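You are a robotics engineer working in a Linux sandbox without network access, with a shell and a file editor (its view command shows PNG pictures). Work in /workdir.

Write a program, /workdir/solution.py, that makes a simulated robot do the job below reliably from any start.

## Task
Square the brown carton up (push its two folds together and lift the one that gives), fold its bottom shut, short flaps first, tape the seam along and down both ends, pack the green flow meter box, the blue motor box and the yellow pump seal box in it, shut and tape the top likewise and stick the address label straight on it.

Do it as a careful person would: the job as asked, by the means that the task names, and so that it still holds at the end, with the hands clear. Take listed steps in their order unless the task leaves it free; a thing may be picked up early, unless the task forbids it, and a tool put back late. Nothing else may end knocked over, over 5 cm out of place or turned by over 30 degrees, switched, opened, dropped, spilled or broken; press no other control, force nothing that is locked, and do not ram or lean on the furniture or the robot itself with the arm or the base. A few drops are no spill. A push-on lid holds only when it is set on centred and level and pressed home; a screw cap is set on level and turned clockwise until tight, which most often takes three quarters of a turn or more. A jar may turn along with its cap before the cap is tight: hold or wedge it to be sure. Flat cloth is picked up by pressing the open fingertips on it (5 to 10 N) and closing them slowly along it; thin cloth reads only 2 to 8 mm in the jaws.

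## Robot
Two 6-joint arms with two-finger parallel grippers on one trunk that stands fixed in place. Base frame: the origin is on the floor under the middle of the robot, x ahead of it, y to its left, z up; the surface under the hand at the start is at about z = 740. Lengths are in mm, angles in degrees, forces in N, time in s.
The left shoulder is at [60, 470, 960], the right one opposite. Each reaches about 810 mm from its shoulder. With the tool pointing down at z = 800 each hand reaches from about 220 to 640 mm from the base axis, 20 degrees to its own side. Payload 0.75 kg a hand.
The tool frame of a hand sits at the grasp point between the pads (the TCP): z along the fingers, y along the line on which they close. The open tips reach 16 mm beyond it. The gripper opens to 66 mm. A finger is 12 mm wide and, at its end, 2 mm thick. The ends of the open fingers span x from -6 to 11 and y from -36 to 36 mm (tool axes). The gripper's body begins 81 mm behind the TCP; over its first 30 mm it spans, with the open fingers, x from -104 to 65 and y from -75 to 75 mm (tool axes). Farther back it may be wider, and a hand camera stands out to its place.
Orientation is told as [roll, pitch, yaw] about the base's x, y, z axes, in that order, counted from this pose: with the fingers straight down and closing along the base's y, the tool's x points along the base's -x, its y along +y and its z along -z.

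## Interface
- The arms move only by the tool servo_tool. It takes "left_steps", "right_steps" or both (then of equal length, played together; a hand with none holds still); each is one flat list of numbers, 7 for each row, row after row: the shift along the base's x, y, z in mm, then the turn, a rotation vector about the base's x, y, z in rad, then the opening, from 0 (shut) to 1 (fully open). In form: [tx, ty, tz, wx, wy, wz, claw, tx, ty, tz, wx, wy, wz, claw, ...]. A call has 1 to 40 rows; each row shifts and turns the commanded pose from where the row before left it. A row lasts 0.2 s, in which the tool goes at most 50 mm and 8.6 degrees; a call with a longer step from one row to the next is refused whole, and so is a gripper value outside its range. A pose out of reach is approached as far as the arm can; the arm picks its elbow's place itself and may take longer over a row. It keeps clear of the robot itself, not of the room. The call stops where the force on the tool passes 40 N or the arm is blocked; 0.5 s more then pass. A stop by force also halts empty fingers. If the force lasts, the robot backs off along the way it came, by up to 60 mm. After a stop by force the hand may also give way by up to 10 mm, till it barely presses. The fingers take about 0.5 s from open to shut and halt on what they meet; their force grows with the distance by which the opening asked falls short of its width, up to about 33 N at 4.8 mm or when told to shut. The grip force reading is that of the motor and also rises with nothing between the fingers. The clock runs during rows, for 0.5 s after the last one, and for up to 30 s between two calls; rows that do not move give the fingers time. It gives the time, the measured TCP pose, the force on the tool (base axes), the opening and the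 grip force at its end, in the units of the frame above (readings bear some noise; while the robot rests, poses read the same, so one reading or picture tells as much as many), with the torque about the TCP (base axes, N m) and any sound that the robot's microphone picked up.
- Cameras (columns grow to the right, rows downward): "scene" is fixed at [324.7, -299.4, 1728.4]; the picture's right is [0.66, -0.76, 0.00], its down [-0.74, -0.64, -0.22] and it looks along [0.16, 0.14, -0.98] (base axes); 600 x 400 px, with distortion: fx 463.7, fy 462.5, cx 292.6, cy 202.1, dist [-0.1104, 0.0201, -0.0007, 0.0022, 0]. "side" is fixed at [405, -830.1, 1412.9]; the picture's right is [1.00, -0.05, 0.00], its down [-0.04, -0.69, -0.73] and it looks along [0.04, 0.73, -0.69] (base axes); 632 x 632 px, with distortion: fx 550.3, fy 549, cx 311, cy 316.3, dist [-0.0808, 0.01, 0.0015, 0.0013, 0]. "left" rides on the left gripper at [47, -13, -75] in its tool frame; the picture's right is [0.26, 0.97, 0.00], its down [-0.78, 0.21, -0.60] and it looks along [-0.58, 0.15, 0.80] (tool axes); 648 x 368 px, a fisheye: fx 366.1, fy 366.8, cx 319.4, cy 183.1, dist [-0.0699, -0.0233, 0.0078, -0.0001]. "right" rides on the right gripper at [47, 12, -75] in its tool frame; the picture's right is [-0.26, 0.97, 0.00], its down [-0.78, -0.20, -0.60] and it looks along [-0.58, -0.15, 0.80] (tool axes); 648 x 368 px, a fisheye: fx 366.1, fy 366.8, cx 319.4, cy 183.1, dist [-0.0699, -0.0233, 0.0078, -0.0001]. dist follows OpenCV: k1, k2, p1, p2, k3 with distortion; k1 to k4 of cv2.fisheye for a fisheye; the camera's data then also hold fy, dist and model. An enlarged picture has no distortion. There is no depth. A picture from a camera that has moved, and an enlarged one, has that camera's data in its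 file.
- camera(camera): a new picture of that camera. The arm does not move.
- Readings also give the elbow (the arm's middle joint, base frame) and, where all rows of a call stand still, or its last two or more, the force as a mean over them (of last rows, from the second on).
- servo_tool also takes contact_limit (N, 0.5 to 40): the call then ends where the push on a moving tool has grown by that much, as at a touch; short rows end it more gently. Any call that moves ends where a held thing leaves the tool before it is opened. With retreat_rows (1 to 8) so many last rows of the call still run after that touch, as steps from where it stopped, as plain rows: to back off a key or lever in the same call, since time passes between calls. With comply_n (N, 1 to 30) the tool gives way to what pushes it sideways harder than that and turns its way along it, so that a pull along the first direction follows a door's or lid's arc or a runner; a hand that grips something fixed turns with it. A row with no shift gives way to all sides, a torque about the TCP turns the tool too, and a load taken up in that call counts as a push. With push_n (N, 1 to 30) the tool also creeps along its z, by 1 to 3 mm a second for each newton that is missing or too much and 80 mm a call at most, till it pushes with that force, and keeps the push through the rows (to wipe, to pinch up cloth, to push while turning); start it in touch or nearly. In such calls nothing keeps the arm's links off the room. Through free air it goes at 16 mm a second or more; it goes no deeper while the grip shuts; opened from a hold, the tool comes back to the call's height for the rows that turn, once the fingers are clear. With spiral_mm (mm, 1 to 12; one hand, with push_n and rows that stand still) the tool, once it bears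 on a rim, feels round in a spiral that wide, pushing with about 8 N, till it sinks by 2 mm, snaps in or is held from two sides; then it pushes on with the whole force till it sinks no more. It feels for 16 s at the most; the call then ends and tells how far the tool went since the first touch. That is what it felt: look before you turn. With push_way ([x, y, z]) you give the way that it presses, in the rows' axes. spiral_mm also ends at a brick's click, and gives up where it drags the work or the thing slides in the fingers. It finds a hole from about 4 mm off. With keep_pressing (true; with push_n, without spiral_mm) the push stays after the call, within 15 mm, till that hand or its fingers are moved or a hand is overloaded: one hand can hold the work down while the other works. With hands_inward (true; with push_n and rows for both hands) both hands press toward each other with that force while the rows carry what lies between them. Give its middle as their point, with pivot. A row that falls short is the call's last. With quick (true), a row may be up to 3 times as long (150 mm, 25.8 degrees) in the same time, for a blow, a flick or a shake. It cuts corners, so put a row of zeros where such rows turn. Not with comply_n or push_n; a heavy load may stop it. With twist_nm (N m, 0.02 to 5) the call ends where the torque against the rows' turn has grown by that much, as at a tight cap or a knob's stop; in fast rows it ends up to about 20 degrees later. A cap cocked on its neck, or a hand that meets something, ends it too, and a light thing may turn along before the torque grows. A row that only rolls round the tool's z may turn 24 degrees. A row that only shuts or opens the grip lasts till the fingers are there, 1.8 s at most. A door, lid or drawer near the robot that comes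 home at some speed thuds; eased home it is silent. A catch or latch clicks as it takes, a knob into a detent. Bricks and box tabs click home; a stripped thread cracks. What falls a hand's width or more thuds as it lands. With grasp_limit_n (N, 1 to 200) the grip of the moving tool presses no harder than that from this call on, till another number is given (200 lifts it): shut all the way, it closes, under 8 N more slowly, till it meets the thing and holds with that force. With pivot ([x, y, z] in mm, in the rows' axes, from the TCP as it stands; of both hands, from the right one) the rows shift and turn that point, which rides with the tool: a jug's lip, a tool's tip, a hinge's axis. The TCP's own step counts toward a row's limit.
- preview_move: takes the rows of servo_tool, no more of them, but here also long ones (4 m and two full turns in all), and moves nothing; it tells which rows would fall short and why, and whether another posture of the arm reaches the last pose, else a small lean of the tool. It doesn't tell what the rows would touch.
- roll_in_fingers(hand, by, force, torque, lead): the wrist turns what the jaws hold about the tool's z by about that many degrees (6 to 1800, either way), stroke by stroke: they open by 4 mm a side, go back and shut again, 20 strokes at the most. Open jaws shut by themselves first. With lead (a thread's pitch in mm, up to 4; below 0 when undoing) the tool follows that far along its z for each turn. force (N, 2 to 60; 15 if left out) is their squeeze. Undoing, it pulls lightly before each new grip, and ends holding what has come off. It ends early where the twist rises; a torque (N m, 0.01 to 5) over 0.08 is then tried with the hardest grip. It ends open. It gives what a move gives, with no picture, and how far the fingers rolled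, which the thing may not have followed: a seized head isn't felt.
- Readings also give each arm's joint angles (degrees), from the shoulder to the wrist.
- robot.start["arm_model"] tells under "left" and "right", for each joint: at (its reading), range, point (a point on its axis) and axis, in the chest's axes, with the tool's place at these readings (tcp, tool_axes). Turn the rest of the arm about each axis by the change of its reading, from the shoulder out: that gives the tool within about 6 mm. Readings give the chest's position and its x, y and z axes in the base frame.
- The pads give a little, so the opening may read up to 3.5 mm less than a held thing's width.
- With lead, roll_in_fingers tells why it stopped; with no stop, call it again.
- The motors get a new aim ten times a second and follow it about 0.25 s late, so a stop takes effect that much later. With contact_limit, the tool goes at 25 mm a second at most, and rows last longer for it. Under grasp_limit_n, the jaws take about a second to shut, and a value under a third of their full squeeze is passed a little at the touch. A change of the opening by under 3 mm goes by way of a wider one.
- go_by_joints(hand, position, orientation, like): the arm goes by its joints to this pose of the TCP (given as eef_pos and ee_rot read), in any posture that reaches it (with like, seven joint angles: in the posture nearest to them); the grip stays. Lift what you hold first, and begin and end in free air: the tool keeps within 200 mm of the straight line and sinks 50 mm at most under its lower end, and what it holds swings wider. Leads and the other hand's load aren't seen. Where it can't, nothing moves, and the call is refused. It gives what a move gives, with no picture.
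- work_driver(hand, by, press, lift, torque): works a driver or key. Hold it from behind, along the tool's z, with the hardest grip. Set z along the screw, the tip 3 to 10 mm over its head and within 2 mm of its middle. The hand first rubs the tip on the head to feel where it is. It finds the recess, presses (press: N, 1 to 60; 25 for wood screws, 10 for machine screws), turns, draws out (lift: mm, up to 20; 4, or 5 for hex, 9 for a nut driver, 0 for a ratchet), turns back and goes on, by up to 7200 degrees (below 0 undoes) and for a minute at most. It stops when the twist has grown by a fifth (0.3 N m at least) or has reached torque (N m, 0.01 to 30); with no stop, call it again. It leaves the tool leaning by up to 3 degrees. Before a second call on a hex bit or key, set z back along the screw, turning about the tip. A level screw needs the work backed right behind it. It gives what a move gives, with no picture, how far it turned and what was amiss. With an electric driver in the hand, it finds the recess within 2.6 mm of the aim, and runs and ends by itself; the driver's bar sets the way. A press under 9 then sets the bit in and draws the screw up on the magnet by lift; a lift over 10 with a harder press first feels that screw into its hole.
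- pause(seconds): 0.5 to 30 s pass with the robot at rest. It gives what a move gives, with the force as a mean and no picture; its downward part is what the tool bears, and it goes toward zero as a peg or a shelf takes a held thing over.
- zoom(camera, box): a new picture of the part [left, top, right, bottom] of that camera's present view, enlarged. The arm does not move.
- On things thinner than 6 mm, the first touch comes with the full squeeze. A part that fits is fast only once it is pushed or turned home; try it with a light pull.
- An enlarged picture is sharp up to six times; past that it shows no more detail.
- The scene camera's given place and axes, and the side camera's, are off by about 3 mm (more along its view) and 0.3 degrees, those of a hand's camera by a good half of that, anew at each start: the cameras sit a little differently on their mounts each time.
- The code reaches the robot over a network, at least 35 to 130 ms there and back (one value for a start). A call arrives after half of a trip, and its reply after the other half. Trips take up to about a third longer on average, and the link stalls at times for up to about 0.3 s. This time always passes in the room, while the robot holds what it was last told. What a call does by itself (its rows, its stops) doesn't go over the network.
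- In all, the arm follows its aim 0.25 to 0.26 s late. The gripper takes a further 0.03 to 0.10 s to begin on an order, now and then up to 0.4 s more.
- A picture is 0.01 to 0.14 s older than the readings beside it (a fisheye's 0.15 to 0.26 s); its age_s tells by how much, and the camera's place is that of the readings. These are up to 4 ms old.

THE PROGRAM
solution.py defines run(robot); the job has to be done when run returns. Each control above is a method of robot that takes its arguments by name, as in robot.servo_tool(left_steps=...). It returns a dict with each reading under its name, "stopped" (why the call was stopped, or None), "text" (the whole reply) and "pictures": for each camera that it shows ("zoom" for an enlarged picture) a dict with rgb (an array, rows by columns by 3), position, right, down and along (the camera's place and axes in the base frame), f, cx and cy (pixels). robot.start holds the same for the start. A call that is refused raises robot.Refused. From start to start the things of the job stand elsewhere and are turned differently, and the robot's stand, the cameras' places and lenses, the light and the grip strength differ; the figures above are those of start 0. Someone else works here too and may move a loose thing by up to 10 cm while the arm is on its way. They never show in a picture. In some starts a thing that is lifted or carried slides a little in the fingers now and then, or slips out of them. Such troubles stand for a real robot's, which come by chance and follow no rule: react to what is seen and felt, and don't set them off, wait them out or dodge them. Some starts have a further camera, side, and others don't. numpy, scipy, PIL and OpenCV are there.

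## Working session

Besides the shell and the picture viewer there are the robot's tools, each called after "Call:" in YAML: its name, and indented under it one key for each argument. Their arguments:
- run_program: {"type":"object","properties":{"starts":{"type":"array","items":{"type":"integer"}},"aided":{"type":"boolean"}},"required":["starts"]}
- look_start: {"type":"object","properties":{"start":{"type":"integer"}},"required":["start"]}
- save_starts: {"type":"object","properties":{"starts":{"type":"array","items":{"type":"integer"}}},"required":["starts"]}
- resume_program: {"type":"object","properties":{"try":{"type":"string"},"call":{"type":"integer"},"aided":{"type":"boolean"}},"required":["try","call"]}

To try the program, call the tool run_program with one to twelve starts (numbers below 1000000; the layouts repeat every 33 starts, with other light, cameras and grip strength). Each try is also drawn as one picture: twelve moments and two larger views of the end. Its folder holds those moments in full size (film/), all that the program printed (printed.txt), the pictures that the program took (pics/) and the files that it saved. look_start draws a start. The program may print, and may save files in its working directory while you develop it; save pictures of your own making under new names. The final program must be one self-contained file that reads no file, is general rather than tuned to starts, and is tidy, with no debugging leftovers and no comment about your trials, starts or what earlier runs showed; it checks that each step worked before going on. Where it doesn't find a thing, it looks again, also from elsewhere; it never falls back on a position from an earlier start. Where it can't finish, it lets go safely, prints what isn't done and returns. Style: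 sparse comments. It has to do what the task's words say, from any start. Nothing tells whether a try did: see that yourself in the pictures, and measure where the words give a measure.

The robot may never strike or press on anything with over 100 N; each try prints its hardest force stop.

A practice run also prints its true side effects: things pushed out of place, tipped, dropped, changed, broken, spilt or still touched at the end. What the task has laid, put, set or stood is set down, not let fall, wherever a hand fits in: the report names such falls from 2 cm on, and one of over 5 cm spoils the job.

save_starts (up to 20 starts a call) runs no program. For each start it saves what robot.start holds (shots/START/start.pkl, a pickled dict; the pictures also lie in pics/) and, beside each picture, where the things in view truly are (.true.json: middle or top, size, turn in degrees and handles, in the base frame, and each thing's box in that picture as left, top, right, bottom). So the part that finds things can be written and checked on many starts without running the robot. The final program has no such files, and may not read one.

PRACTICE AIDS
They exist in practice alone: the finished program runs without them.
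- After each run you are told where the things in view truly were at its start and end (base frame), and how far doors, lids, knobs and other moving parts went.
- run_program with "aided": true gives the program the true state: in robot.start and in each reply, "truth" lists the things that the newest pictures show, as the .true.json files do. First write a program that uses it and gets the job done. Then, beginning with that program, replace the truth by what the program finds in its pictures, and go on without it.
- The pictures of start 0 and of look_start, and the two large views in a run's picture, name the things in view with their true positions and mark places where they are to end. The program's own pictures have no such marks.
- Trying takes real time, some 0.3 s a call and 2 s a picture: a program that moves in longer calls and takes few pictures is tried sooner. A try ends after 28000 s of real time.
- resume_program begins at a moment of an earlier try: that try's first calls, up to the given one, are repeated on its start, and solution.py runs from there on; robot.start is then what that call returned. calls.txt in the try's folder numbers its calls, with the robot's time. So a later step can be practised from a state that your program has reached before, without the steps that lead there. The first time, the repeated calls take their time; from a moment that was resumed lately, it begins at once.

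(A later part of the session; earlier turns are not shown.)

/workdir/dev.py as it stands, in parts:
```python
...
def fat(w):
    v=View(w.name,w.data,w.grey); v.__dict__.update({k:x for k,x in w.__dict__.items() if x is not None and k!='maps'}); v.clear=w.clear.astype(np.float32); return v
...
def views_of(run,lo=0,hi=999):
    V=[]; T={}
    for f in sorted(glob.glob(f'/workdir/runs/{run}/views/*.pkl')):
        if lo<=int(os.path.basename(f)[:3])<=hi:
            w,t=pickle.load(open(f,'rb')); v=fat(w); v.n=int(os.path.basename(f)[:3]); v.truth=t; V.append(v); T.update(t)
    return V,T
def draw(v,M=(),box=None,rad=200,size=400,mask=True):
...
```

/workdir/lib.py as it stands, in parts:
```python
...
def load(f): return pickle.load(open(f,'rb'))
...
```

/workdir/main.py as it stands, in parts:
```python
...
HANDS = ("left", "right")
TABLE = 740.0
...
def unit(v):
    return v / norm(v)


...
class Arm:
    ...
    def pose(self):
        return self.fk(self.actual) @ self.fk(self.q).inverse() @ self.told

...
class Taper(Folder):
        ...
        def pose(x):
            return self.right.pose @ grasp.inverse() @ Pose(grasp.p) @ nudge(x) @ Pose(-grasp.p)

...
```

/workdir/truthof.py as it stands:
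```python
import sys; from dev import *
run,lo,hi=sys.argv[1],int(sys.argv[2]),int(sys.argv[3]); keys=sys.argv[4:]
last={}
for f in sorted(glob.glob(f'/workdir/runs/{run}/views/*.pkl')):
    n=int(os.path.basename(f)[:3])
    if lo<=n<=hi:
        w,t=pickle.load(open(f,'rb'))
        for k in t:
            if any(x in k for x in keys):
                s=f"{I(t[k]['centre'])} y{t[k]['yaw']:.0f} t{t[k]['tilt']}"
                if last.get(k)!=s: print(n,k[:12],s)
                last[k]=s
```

```bash
cd /workdir; f(){ cut -c1-${W:-185} | sed 's/ bb=90//;s/ fb=90//;s/ lb=90//;s/ rb=90//;s/ lw=90//;s/ c [0-9]* -[0-9]* [0-9]* y[-0-9]* t[0-9]*//'; }; grep -E '^#(34[5-9]|35[0-9]|36[0-4]) ' runs/080_start4/log.txt | f; for s in 17 23; do echo == $s; grep -B3 -A4 TROUBLE runs/080_start$s/log.txt | f; done; for s in 0 2 6 8 9 13 17 20 23 28; do echo "$s $(grep -E '^  (rips|stuck|taped|uncov)' runs/080_start$s/log.txt | tr -d '\n' | sed 's/  rips//g;s/  stuck//g;s/  taped/ T:/g;s/rue//g;s/alse//g')"; done; ./py truthof.py 080_start17 600 770 gun;  ./py truthof.py 080_start23 500 700 gun; ./py truthof.py 079_start2 300 420 gun
```

```text
#346 533s take_gun:1779 R 456 -657 814 e 1 -3 4 r0 w66 f8 | C 421 -64 871 y148 
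#347 534s take_gun:1780 R 456 -657 804 e -3 1 -3 r0 w66 f4 | C 421 -64 871 y148 
#348 535s take_gun:1780 R 456 -657 804 e 2 1 3 r0 w66 f8 | C 421 -64 871 y148 
#349 536s take_gun:1780 R 456 -657 804 e 1 1 -0 r0 w66 f7 | C 421 -64 871 y148 
#350 537s take_gun:1781 R 456 -657 764 e 1 -0 1 r0 w66 f7 | C 421 -64 871 y148 
#351 538s take_gun:1782 R 456 -657 764 e 2 -2 1 r0 w22 f7 | C 421 -64 871 y148 
#352 540s take_gun:1787 R 456 -657 854 e 1 -2 1 r0 w22 f12 | C 421 -64 871 y148 
#353 548s lay_strip:1834 R 505 -208 1140 e -2 2 -1 r0 w22 f15 | G 154 -4 29 13 0 est 153 2 29 13 -0 
#354 554s approach:1581 L 340 -91 1017 e 0 -2 2 r0 w66 f17 | ft=2 G 155 -4 30 13 0 est 153 2 30 13 -0 
#358 556s lay_strip:1837 L 332 -104 997 e 2 2 -1 r0 w66 f5 | R 507 -207 1129 e 1 -1 1 r0 w22 f17 | ft=2 G 151 2 20 10 -1 est 150 0 21 11 -0 
#359 556s lay_strip:1837 L 332 -104 997 e -1 -0 1 r0 w66 f10 | G 151 2 20 10 -1 est 150 0 21 11 -0 
#360 558s lay_strip:1838 L 332 -104 942 e -6 -0 0 r1 w50 f20 F 0 0 -11 | bt=2 G 152 6 19 11 -1 est 151 1 21 11 -0 
#362 560s lay_strip:1840 R 498 -202 1050 e 0 2 4 r0 w23 f13 | bt=3 G 121 3 -173 3 -0 est 136 3 -53 10 -0 
#363 561s lay_strip:1840 R 498 -202 1050 e -1 1 4 r1 w23 f12 | bt=3 G 121 3 -173 3 -1 est 136 2 -54 10 -1 
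#364 562s lay_strip:1840 R 498 -202 1050 e 2 1 3 r1 w23 f10 | bt=3 G 120 2 -173 2 -0 est 137 4 -54 10 -1 
== 17
  stuck False
#618 992s return_gun:1902 L 318 590 1044 e -3 -0 3 r1 w20 f8 | G -161 6 86 25 0 est -145 1 96 31 -0 
#620 1005s put_gun:1807 R 475 -603 824 e -1 1 6 r1 w0 f4 | rt=90 STOP stopped in row 14 (right hand): the held thing left the tool; the commanded pose is now the
TROUBLE Slipped('a thing slipped out of the fingers') tape:1889 return_gun:1903 put_gun:1807 send:824
#623 1006s release:1113 R 475 -602 830 e 3 0 4 r1 w40 f4 | rt=90 
#624 1008s recover:2047 R 455 -600 948 e 4 -2 9 r2 w40 f5 | C 431 -59 792 y-31 
#625 1014s recover:2054 R 318 -590 1044 e -0 1 1 r1 w40 f6 | C 431 -59 792 y-31 
#628 1018s slide_gun:1753 R 482 -652 831 e -1 -0 0 r1 w66 f11 | C 431 -59 792 y-31 
== 23
#555 914s take_gun:1782 R 436 -550 764 e -0 -1 -0 r0 w22 f8 | bt=90 rt=90 
#556 916s take_gun:1787 R 436 -550 854 e 3 -0 7 r1 w0 f7 | bt=90 rt=90 
#557 917s lay_strip:1834 R 525 -196 1062 e -85 -354 -200 r136 w0 f3 | bt=90 rt=90 STOP stopped in row 1 (right hand): the held thing left the tool; the commanded
TROUBLE Slipped('a thing slipped out of the fingers') tape:1896 lay_strip:69 lay_strip:1834 send:824
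#560 919s release:1113 R 440 -550 862 e 2 1 9 r1 w40 f6 | bt=90 rt=90 
#561 921s recover:2047 R 420 -553 985 e -0 -1 4 r1 w40 f7 | bt=90 rt=90 
#562 927s recover:2054 R 318 -590 1044 e -0 1 2 r1 w40 f6 | C 437 -61 792 y-29 
  fit finder 0.76 2449 394 -129 -29 -0 86 89 87 90 0.0s | C 437 -61 792 y-29
0  0 3 9 2 T T: T T: T T: F 0 0 9 2 F 0 0 8 1 F T: T
2  0 2 8 2 T T: T T: T T: F 0 0 9 0 F 0 0 7 2 F T: T
6  0 2 9 1 F 0 2 10 1 F T: T T: T T: F 0 0 9 0 F 0 0 8 0 F T: T
8  0 1 9 1 F 0 2 9 1 F T: T T: T T: F 0 0 9 0 F 0 0 8 0 F T: T
9  0 2 9 2 T T: T T: T T: F 0 0 9 0 F 0 0 9 0 F T: T
13  0 2 9 2 T T: T T: T T: F 0 0 0 0 F 0 0 9 0 F T: T
17  0 2 9 1 F 0 2 9 2 T T: T T: T T: F 0 0 9 0 F 0 0 9 0 F T: T
20  0 3 9 2 T T: T T: T T: F 0 0 9 0 F 0 0 9 0 F T: T
23  0 2 9 2 T T: T T: T T: F 0 0 9 1 F 0 0 8 0 F T: T
28  0 2 8 3 T T: T T: T T: F
601 red tape gun 538 -215 1017 y-40 t88
621 red tape gun 525 -617 769 y18 t0
636 red tape gun 508 -590 769 y-4 t0
653 red tape gun 538 -211 1024 y-13 t94
659 red tape gun 537 -214 1017 y-31 t90
686 red tape gun 521 -594 769 y-5 t0
507 red tape gun 545 -213 1030 y-41 t88
513 red tape gun 549 -209 1018 y-27 t90
540 red tape gun 472 -529 769 y10 t0
558 red tape gun 463 -544 769 y3 t0
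581 red tape gun 545 -212 1028 y-38 t88
587 red tape gun 546 -212 1015 y-30 t90
613 red tape gun 463 -544 769 y1 t0
300 red tape gun 436 -568 769 y20 t0
317 red tape gun 419 -601 769 y21 t0
332 red tape gun 433 -571 769 y20 t0
348 red tape gun 426 -590 769 y18 t0
363 red tape gun 431 -573 769 y20 t0
380 red tape gun 546 -218 1101 y-23 t92
386 red tape gun 548 -217 1096 y-23 t92
411 red tape gun 429 -572 769 y19 t0
```

```bash
cd /workdir; f(){ cut -c1-${W:-185} | sed 's/ [a-z][a-z]=[-0-9]*//g;s/ c [0-9]* -[0-9]* [0-9]* y[-0-9]* t[0-9]*//'; }; for s in 0 9; do awk '/MARK shut2/{f=1} f{print}' runs/080_start$s/log.txt | grep -E 'lay_strip:18(4[0-9]|5[0-9])|roll|rips' | f | head -19; done
cat > t34.py <<'E'
from dev import *
ims=[]
for st in (0,2,6,8,9,13,17,20,23):
    d=f'runs/080_start{st}'; fs=sorted(glob.glob(d+'/views/*.pkl'))[-3:]; V=[fat(pickle.load(open(f,'rb'))[0]) for f in fs]; V=[v for v in V if v.name not in HANDS]
    v=min(V,key=lambda v:unit(v.pose.p-(430,-200,TABLE))[2])
    if len(V)>1:
        im=draw(v,box=v.est['carton'].p+Z*10,rad=140,size=330,mask=False); cv2.putText(im,str(st),(4,22),0,.8,(0,0,255),2); ims.append(im)
n=(len(ims)+3)//4*4; ims+=[ims[0]*0]*(n-len(ims))
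cv2.imwrite('v/a.png',np.vstack([np.hstack(ims[i:i+4]) for i in range(0,n,4)]))
E
./py t34.py
```

```text
#613 931s lay_strip:1840 R 519 -209 974 e 0 2 -5 r0 w22 f16 | G 137 0 -60 9 0 est 135 1 -62 10 0 
#614 932s lay_strip:1840 R 519 -209 974 e -1 1 1 r0 w22 f15 | G 139 -1 -53 10 -0 est 135 1 -56 10 -0 
  rips 0
#615 935s roll:1824 R 506 -200 1028 e -3 1 1 r4 w22 f11 F -3 2 0 | G 120 7 -1 10 -3 est 107 2 -2 7 -1  heard: rip, snap, rip, rip
#616 938s lay_strip:1843 R 481 -184 1052 e -1 1 -1 r1 w22 f13 F -0 0 0 | G 103 6 22 13 -2 est 97 1 21 12 -0 
  rips 0
#617 941s roll:1824 R 429 -150 1042 e -3 -2 -2 r2 w22 f10 F -1 1 -6 | G 44 -1 11 14 -1 est 39 -6 9 14 1  heard: rip, rip
#618 945s lay_strip:1846 L 433 -87 877 e -2 -3 2 r1 w20 f21 | G 43 -2 11 14 -1 est 38 -6 10 14 1 
#619 946s lay_strip:1848 L 433 -87 862 e 3 4 -2 r1 w20 f18 F 0 0 -12 | G 43 -2 11 14 -1 est 38 -6 10 14 1 
#621 957s roll:1824 R 249 -32 1019 e -11 3 -5 r5 w22 f5 F -1 1 -6 | G -115 1 4 36 -2 est -119 -3 0 36 -1  heard: rip
  rips 9
#622 960s lay_strip:1851 R 191 6 969 e 1 -2 1 r0 w22 f1 F 0 0 -1 | G -123 4 -6 54 -1 est -125 -1 -10 54 0 
#623 963s roll:1824 R 195 3 920 e -1 -2 4 r4 w23 f8 F 4 -3 -1 | G -120 -4 -53 53 2 est -113 -3 -46 58 2  heard: rip, rip
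  rips 2
#624 965s lay_strip:1856 R 195 3 966 e -1 -1 3 r2 w23 f11 | G -151 1 -32 41 -0 est -142 -1 -27 46 0  heard: snap, rip
#625 967s lay_strip:1859 L 488 -3 922 e 5 3 -4 r1 w20 f16 | R 226 -18 1110 e 1 -0 2 r1 w22 f10 | G -153 6 92 27 -2 est -146 1 93 31 -0  heard: snap
#660 1030s lay_strip:1840 R 519 -206 973 e -1 1 -2 r0 w22 f15 | G 132 -2 -57 9 1 est 135 -1 -59 10 0 
  rips 0
#661 1033s roll:1824 R 505 -198 1027 e -2 2 2 r4 w22 f11 F -3 2 0 | G 118 7 -0 11 -2 est 108 4 -1 7 -1  heard: rip, snap, rip, rip
#555 859s lay_strip:1840 R 525 -180 969 e 0 1 -4 r1 w22 f17 | G 137 1 -62 10 1 est 136 -1 -61 10 1 
#556 860s lay_strip:1840 R 525 -180 969 e 1 -0 1 r1 w22 f16 | G 139 6 -57 10 -1 est 138 2 -56 10 -1 
  rips 0
#557 863s roll:1824 R 511 -172 1023 e -4 3 -0 r4 w23 f12 F -4 2 0 | G 119 3 -6 11 0 est 104 2 -3 6 -0  heard: rip, snap, rip, rip
#558 866s lay_strip:1843 R 485 -158 1048 e -1 1 1 r1 w22 f14 F -0 0 0 | G 98 2 19 12 0 est 96 0 23 12 -0 
  rips 0
#559 870s roll:1824 R 430 -129 1037 e -3 -2 2 r2 w22 f11 F -1 0 -6 | G 40 -4 11 14 1 est 38 -4 14 13 0  heard: rip, rip
#560 873s lay_strip:1846 L 427 -67 877 e -3 -2 1 r0 w20 f16 | G 38 -5 11 13 2 est 37 -4 14 13 0 
#561 875s lay_strip:1848 L 427 -67 862 e 0 2 1 r1 w20 f18 F 0 0 -12 | G 38 -5 11 13 2 est 37 -4 14 13 0 
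#563 885s roll:1824 R 242 -29 1015 e -5 0 -2 r4 w23 f8 F -1 1 -6 | G -95 -2 10 41 -1 est -110 -3 5 36 -1  heard: rip
  rips 9
#564 888s lay_strip:1851 R 181 3 965 e 1 -1 3 r0 w22 f2 F 0 0 -1 | G -123 1 -11 53 0 est -127 -1 -9 54 0 
#565 891s roll:1824 R 186 0 917 e 3 -3 6 r3 w24 f7 F 4 -2 -1 | G -120 -6 -61 50 3 est -111 -3 -47 57 2  heard: rip, rip, snap, rip
  rips 0
#566 893s lay_strip:1856 R 186 1 962 e -0 0 4 r1 w23 f10 | G -156 0 -40 39 1 est -143 1 -28 46 0 
#567 894s lay_strip:1856 R 168 10 974 e 1 -1 6 r1 w23 f12 | G -174 0 -26 39 1 est -162 1 -14 46 0 
#568 895s lay_strip:1856 R 150 20 986 e 1 -1 6 r1 w23 f13 | G -195 2 -14 39 1 est -183 1 -2 46 0 
#569 896s lay_strip:1856 R 133 29 998 e 1 -1 6 r1 w23 f14 | G -215 1 -1 39 1 est -202 1 11 46 0  heard: snap
#570 899s lay_strip:1859 L 474 21 922 e 3 3 -4 r0 w20 f16 | R 218 -16 1106 e 1 -0 4 r1 w23 f9 | G -161 -1 85 24 1 est -147 1 94 31 -0 
```

View /workdir/v/a.png

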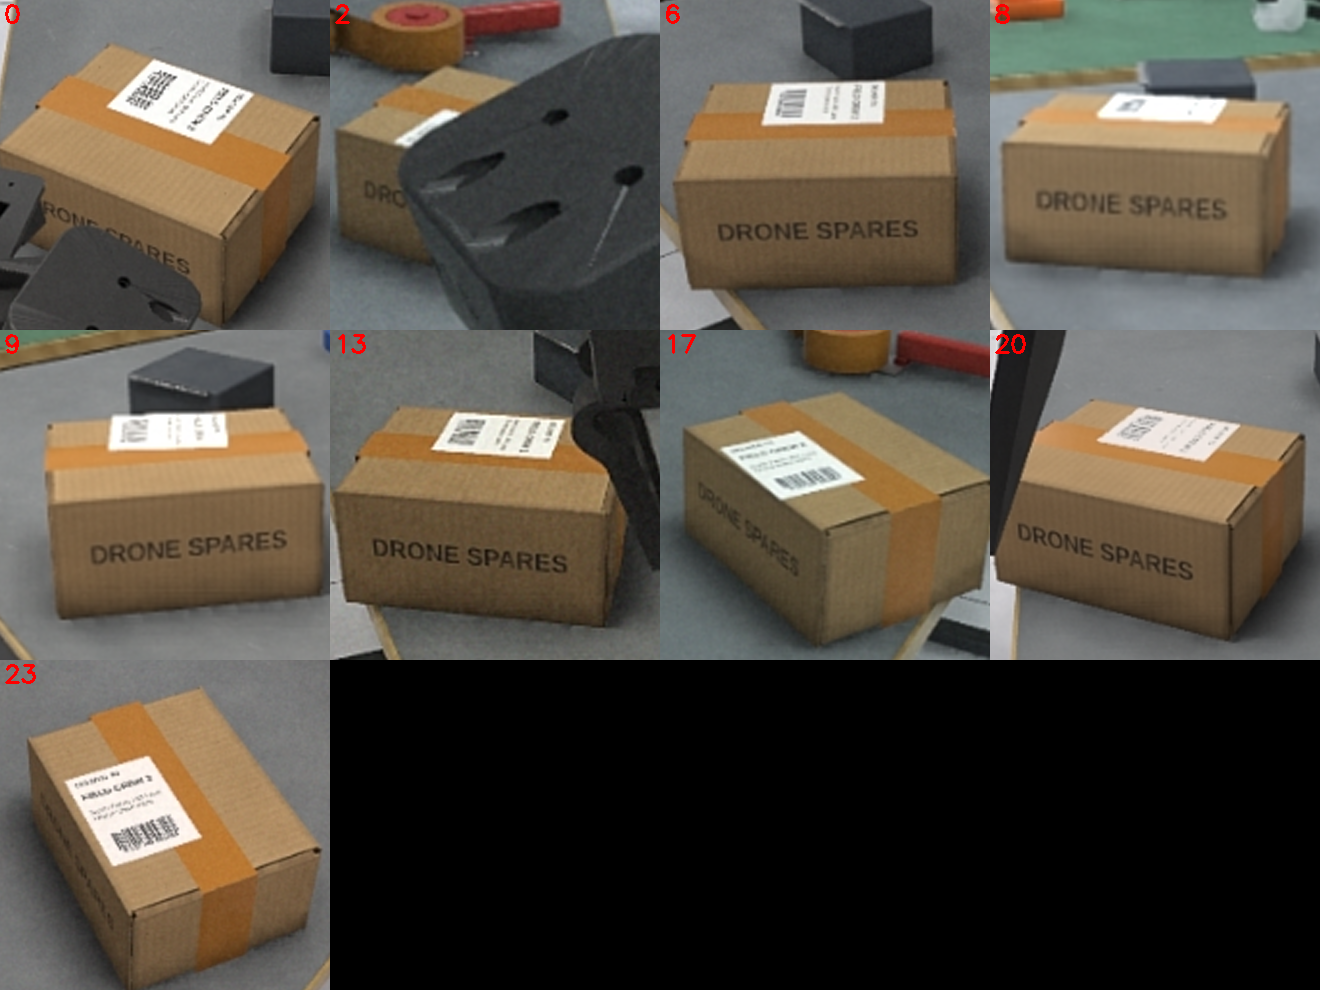

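```bash
cd /workdir; ls; wc -l src/*.py
```

```text
__pycache__
chk.py
d1.txt
d2.txt
dev.py
devsol.py
dry.py
e1.py
e2.py
e3.py
e4.py
e5.py
e6.py
e7.py
ends.py
eng.py
ex.py
exp_grip.py
exp_gun.py
exp_long.py
exp_overbend.py
exp_pop.py
exp_pop2.py
fitk.py
lay.pkl
lib.py
log.pkl
main.py
main_080.py
main_old.py
mk
mklay.py
pics
py
rl
runs
sh.py
shots
solution.py
src
st
st.py
start0
stats.py
stop.txt
sub.py
t1.py
t10.py
t11.py
t12.py
t13.py
t14.py
t15.py
t16.py
t17.py
t18.py
t19.py
t2.py
t20.py
t21.py
t22.py
t23.py
t24.py
t25.py
t26.py
t27.py
t28.py
t29.py
t3.py
t30.py
t31.py
t32.py
t33.py
t34.py
t4.py
t5.py
t6.py
t7.py
t8.py
t9.py
tab.py
truthof.py
v
   158 src/a_geometry.py
   259 src/b_arms.py
   176 src/c_sight.py
   144 src/d_things.py
   164 src/e_eyes.py
   286 src/f_boxes.py
   261 src/g_flat.py
   263 src/h_flaps.py
   199 src/i_tape.py
    76 src/j_label.py
    99 src/k_job.py
  2085 total
```

```bash
cd /workdir; cat src/i_tape.py src/k_job.py; cat devsol.py
```

```text
# ---------------------------------------------------------------- the tape

GUN_GRASP = Pose((-40, -17, -5), down(0, 47, 180))      # the handle's tail bears against the hand
GUN_PARTS = {"roll": Block(Pose(ROLL), (106, 106, 58)), "handle": Block(Pose(HANDLE), (128, 28, 30)),
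             "nose": Block(Pose((118, -34, 0)), (72, 60, 58))}


class Taper(Folder):
    def lay_gun(self, pose):
        self.gun = pose
        self.things.update({name: Block(pose @ part.pose, part.size) for name, part in GUN_PARTS.items()})

    def hold_gun(self, grasp):
        self.held[self.right] = "gun", Block(grasp.inverse(), NONE)
        points = np.vstack([part.points() for part in GUN_PARTS.values()])
        self.right.take_up(grasp.local(points), 3.5, grasp.local(ROLLER))

    def gun_grasp(self):
        """At the handle, twisted a little where the wrist would be at its end; the jaws then turn the gun."""
        blocks = self.obstacles(*GUN_PARTS)[2:]
        for twist in (0, 4, -4, 8, -8, 12, -12, 16, -16):
            pose = self.gun @ Pose(GUN_GRASP.p, turn(Z, twist) @ GUN_GRASP.R)
            way = [self.right.ik(pose + Z * up) for up in (0, 45, 90)]
            if all(q is not None and self.right.slack(q) > 4 and q[3] * way[0][3] > 0 for q in way):
                return pose if clearance(pose.world(self.right.cloud(JAW)), blocks + [PLATFORM]) > 3 else None
        return None

    def find_gun(self):
        self.lay_gun(self.search(lambda views: find_gun(self.masked(views)), self.gun.p, "the tape gun"))

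    def slide_gun(self, place):
        """Takes the lying gun by its handle from above and slides it to the place."""
        arm, blocks = self.right, self.obstacles(*GUN_PARTS)
        poses = [self.gun.toward(place, t) for t in np.linspace(0, 1, 7)]
        ways = [list(itertools.takewhile(lambda p: min(self.fits(arm, p + Z * up, blocks) for up in (0, 60)) > 3,
                                         [pose @ Pose((x, HANDLE[1], 2), down(head, tilt, roll)) for pose in poses]))
                for x in (-60, -100) for head, tilt in ((0, 5), (0, 25), (180, 15)) for roll in (0, 180)]
        way = max(ways, key=len)
        if len(way) < 2:
            raise Trouble("the right hand does not reach the tape gun")
        self.send(arm, Aim(way[0] + Z * 60, JAW))
        self.fly(arm, Aim(way[0] + Z * 40), within=3)
        self.go(arm, Aim(way[0]), speed=70)
        if self.grip(arm, 0) > 15:
            self.go(arm, [Aim(pose + Z * 2) for pose in way], speed=80)
        self.grip(arm, JAW)
        self.fly(arm, Aim(arm.goal + Z * 60))
        self.lay_gun(poses[len(way) - 1])

    def take_gun(self):
        arm = self.right
        for _ in range(5):
            self.rest(arm)
            self.find_gun()
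            was, pose = self.gun, self.gun_grasp()
            if pose is None:
                self.gun_home = self.gun_home or was
                self.slide_gun(level(*self.gun_home.p, np.clip(self.gun_home.yaw, -10, 15)))
                continue
            self.send(arm, Aim(pose + Z * 90, JAW))
            views = self.masked(self.look(arm))
            self.gun = find_gun(views[-1:], was) or find_gun(views, was) or was + Z * 100
            pose = self.gun_grasp()
            if pose is None or norm(self.gun.p - was.p) > 25:
                continue
            self.gun_home = self.gun_home or self.gun
            self.send(arm, Aim(pose + Z * 50), *GUN_PARTS)
            self.fly(arm, Aim(pose + Z * 40), within=2.5)
            self.go(arm, Aim(pose), speed=70)
            if 17 < self.grip(arm, 0) < 27:
                self.hold_gun(Pose(GUN_GRASP.p, turn(Y, -4) @ GUN_GRASP.R))
                self.gun_taken = pose
                for name in GUN_PARTS:
                    del self.things[name]
                self.fly(arm, [Aim(pose + Z * 8), Aim(pose + Z * 16), Aim(pose + Z * 90)], speed=80)
                return
            self.grip(arm, JAW)
            self.fly(arm, Aim(pose + Z * 90))
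        raise Trouble("the right hand does not get hold of the tape gun")

    def see_gun(self):
        """Finds from the left hand's picture how the gun sits in the right."""
        grasp = self.held[self.right][1].pose.inverse()

        def pose(x):
            return self.right.pose @ grasp.inverse() @ Pose(grasp.p) @ nudge(x) @ Pose(-grasp.p)

        found = fit([self.view("left")], lambda x: gun_model(pose(x)), np.zeros(6), (7, 1, 3, 1.2, 6, 0.6),
                    (40, 28, 18, 12, 7, 4, 4))
        if found.share > 0.35 and found.length > 120:
            self.hold_gun(pose(found.x).inverse() @ self.right.pose)

    def put_gun(self):
        arm, pose = self.right, self.gun_taken
        self.send(arm, Aim(pose + Z * 60), speed=170)
        self.fly(arm, Aim(pose + Z * 25), within=3)
        self.go(arm, Aim(pose + Z * 14), speed=40)
        self.go(arm, Aim(pose, None, -Z * 2), speed=20, contact_limit=14)
        self.release(arm, JAW)
        self.lay_gun(self.gun)
        self.fly(arm, Aim(pose + Z * 90), speed=100)

    def roller(self, u, w, lean, push=0, press=0, aside=0):
        """The roller's axis over the seam, w above the top, the handle leaning toward the near end."""
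        box = self.carton
        R = box.R @ turn(Y, -lean) @ np.column_stack([-Z, X, -Y])
        gun = Pose(box(u, aside, TOP + w) - R @ ROLLER, R)
        return Aim(gun @ self.held[self.right][1].pose.inverse(), None, box.u * push - Z * press)

    def roll(self, way, push, press=0):
        """Presses the roller on at the first (u, w, lean) and rolls on."""
        self.go(self.right, [self.roller(*place, push, press) for place in way], speed=25)

    def unrolled(self):
        """How often the tape has been heard to unroll since this was last asked."""
        heard, self.heard = self.heard, ""
        return 0 if "snap" in heard else heard.count("rip")

    def lay_strip(self):
        """One strip from the far end over the seam to the near end. False if it did not stick all along."""
        left, right, roller, far, box = self.left, self.right, self.roller, END + WHEEL, self.carton
        self.send(right, roller(far + 35, 30, 13), speed=170)
        self.approach(left=over_seam(box, 75, JAW, aside=15))
        self.see_gun()
        self.glide(over_seam(box, 55, JAW), roller(far + 30, 20, 11), within=3)
        self.go(left, [over_seam(box, 40), over_seam(box, 15, JAW, 6), over_seam(box, 0, 50, 11)], speed=60)
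        self.see_gun()
        self.fly(right, [roller(far + 28, -57, 10), roller(far + 16, -57, 10)], within=2.5)
        self.unrolled()
        self.roll([(far, -57, 10), (far, -3, 10)], -4)
        self.go(right, [roller(far, 10, 11, -3), roller(far - 4, 22, 12, -1), roller(END - 8, 22, 13, -0.5)], speed=30)
        stuck = [self.unrolled() >= 2]
        self.roll([(END - 10, WHEEL, 14), (45, WHEEL, 15)], -1, 6.5)
        self.fly(left, [over_seam(box, 25), over_seam(box, 40, aside=110), beside_seam(box, 30, aside=40),
                        beside_seam(box, 15)])
        self.go(left, beside_seam(box, force=12), speed=60)
        self.roll([(35, WHEEL, 17), (-95, WHEEL, 40)], -1.5, 6.5)
        stuck += [self.unrolled() >= 7]
        self.go(right, [roller(-END - 4, WHEEL, 42, -2, 3), roller(-far - 8, 6, 46, -2, 1), roller(-far - 14, -6, 51, -1, 1),
                        roller(-far - 8, -12, 54, 0, 1)], speed=35)
        self.roll([(-far, -14, 55), (-far, -58, 55)], 4.6, 1)
        stuck += [self.unrolled() >= 2]
        for out in range(25, 170, 20):
            self.go(right, roller(-far - out, min(-48 + out * 0.6, 20), 45), speed=50)
            if "snap" in self.heard:
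                break
        self.glide([beside_seam(box, 25), beside_seam(box, 60, aside=100)], [roller(-far - 70, 40, 40), roller(-far - 30, 90, 30)])
        self.stand(box, (90, 90, 90, 90))
        return all(stuck)

    def taped(self, box, glare=True):
        """Whether tape, or its glare, shows on both sides of the seam from end to end."""
        strip, card = (box.world(grid(np.arange(-100, 101, 4), (-v, v), TOP)) for v in (7, 55))
        shown = np.zeros(strip.shape[:2])
        for view in self.look():
            light = sample(view.light, view.project(strip)) / np.nanmedian(sample(view.light, view.project(card)))
            shown = np.fmax(shown, np.maximum(view.at("tape", strip), ramp(light, 1.1, 1.25) * glare))
        return (shown < 0.4).sum(0).max() <= 4

    def turn_over(self):
        for _ in range(4):
            self.rest()
            self.see_carton()
            x, y, yaw = *self.carton.p[:2], self.carton.yaw
            bottom_up = level(x, y, TABLE + LONG_HINGE + FLAP, yaw)
            if not self.taped(bottom_up, glare=not self.upright):
                self.stand(level(x, y, TABLE + TOP, yaw), (0, 0, 0, 0))
                return
            self.stand(bottom_up, (90, 90, 90, 90))
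            self.settle()
            self.roll_over()
        raise Trouble("the carton does not turn over")

    def tape(self):
        for _ in range(4):
            if self.gun_home:
                self.return_gun()
            self.settle()
            if self.strips and (self.strips[-1] or len(self.strips) > 1) and self.taped(self.carton):
                self.strips = []
                return
            if len(self.strips) < 3:
                self.take_gun()
                self.strips.append(self.lay_strip())
        raise Trouble("the tape does not hold the flaps")

    def return_gun(self):
        for _ in range(4):
            if self.right in self.held:
                self.rest(self.left)
                self.put_gun()
            self.rest()
            self.find_gun()
            if norm(self.gun.p - self.gun_home.p) < 22 and abs(wrap(self.gun.yaw - self.gun_home.yaw)) < 12:
                self.gun_home = None
                return
            self.slide_gun(self.gun_home)
        raise Trouble("the tape gun does not get back to its place")

# ---------------------------------------------------------------- the job

class Job(Labeller):
    def __init__(self, robot):
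        super().__init__(robot)
        self.held, self.carton, self.shear, self.strips = {}, None, 0.0, []
        self.gun_home = self.last_carried = None

    def survey(self):
        self.things["unknown"] = Block(Pose((500, 0, TABLE + 40)), (600, 2000, 80))
        self.rest()
        flat = self.search(lambda views: find_flat(self.steepest(views)), vec(430, -200, TABLE), "the carton")
        views = self.look()
        boxes = {colour: box for colour in BOXES for box in [find_box(self.steepest(views), colour)] if box}
        middle = (level(flat[0], flat[1], TABLE, flat[2]) @ MIDDLE).p
        tours = {arm: self.outlooks(arm, middle + Y * (70 - 30 * arm.side), 7) for arm in self.both}
        for stops in zip(*tours.values()):
            self.sweep({arm: self.route(arm, q) for arm, q in zip(tours, stops)})
            self.wait(0.5)
            views += [self.view(hand) for hand in HANDS]
        self.rest()
        now = self.search(lambda some: find_flat(self.steepest(some)), middle, "the carton")
        again = self.steepest(self.look())
        shifts = [norm(box.pose.p - (find_box(again, c, box) or box).pose.p) for c, box in boxes.items()]
        if max(shifts + [norm(now[:2] - flat[:2])]) > 10:
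            raise Trouble("something has moved")
        found = self.calibrate(views, flat, boxes)
        if not found:
            raise Trouble("the cameras' pictures do not agree")
        self.base, self.angle = level(*found.x[:2], TABLE, found.x[2]), FLAT
        self.see_lying(FLAT)
        self.lay_gun(self.search(find_gun, vec(440, -580, TABLE), "the tape gun"))
        self.lay_label(self.search(find_label, vec(540, 130, FEEDER_TOP), "the label"))
        views = self.look()
        for colour in BOXES:
            self.see_box(colour, views)
        del self.things["unknown"]

    def pack_all(self):
        self.settle()
        for _ in range(3):
            if max(self.flaps[::2]) > -18:
                self.splay()
                self.settle()
        self.pack()

    def recover(self):
        """Takes the hands back from wherever they stopped, and sets down what they hold."""
        for arm in self.both:
            name = self.held.get(arm, ("",))[0]
            if name == "carton" and arm.width > 0.5:
                self.go(arm, Aim(arm.pose - Z * 25, None, -Z * 2), speed=40)
            if name == "carton" or name and name != "label" and arm.width < 8:
                self.release(arm, 40)
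                if name == "gun":
                    self.lay_gun(level(*arm.pose.p[:2], TABLE + 29, 0))
        for arm in self.both:
            if arm.pose.p[2] < self.skyline() + 40 and np.abs(arm.joints - REST).max() > 4:
                back = arm.lean(arm.pose @ Pose(-Z * 30) + Z * 15)
                self.fly(arm, [Aim(back), Aim(arm.lean(back + Z * 80))], speed=80)
        for arm, (name, _) in list(self.held.items()):
            if name == "gun":
                self.rest(self.left)
                self.put_gun()
            elif name in BOXES:
                self.put(arm, self.origin, JAW)
        self.rest()

    def attempt(self, step):
        """Runs the step, and again after a trouble. Gives the last trouble, or None."""
        for _ in range(5):
            try:
                return step()
            except (Trouble, self.robot.Refused) as error:
                trouble = error
            for _ in range(2):
                try:
                    self.recover()
                    break
                except (Trouble, self.robot.Refused):
                    pass
        return trouble

    def steps(self):
        return [("finding the things", self.survey), ("squaring the carton", self.square_up),
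                ("standing it up", self.stand_up), ("shutting the bottom", self.shut), ("taping the bottom", self.tape),
                ("turning the carton over", self.turn_over), ("packing", self.pack_all), ("shutting the top", self.shut),
                ("taping the top", self.tape), ("sticking the label on", self.stick_label)]


def run(robot):
    job = Job(robot)
    steps = job.steps()
    for i, (_, step) in enumerate(steps):
        trouble = job.attempt(step)
        if trouble:
            print("Stopped because %s. Not done: %s." % (trouble, ", ".join(name for name, _ in steps[i:])))
            return
import sys; sys.path.insert(0,'/workdir')
from dev import *
STOP=open('/workdir/stop.txt').read().strip()
TRIES=3
NAMES='survey square stand shut1 tape1 flip pack shut2 tape2 label'.split()
class D(DevMixin,Job):
    def attempt(s,step):
        n=[]
        def f():
            try: return step()
            except (Trouble,s.robot.Refused) as e:
                w=[f'{x.name}:{x.lineno}' for x in traceback.extract_tb(e.__traceback__)][1:5]
                log('TROUBLE',repr(e)[:200],*w); print('%.0fs'%s.robot.t,str(e)[:90],w[1:3]); s.look(); n.append(1)
                if len(n)>=TRIES: raise SystemError('enough')
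                raise
        return super().attempt(f)
def run(robot):
    s,name=D.begin(robot); S=[f for _,f in s.steps()]
    for n,f in list(zip(NAMES,S))[NAMES.index(name)+1 if name else 0:]:
        try: bad=s.attempt(f)
        except Exception as e:
            log(traceback.format_exc()); print(n,repr(e)[:200],[f.lineno for f in traceback.extract_tb(e.__traceback__)][1:6]); s.look(); return
        if bad: print('GAVE UP',n); log('GAVE UP',n); return
        s.mark(n)
        if n==STOP: s.look(); return
```

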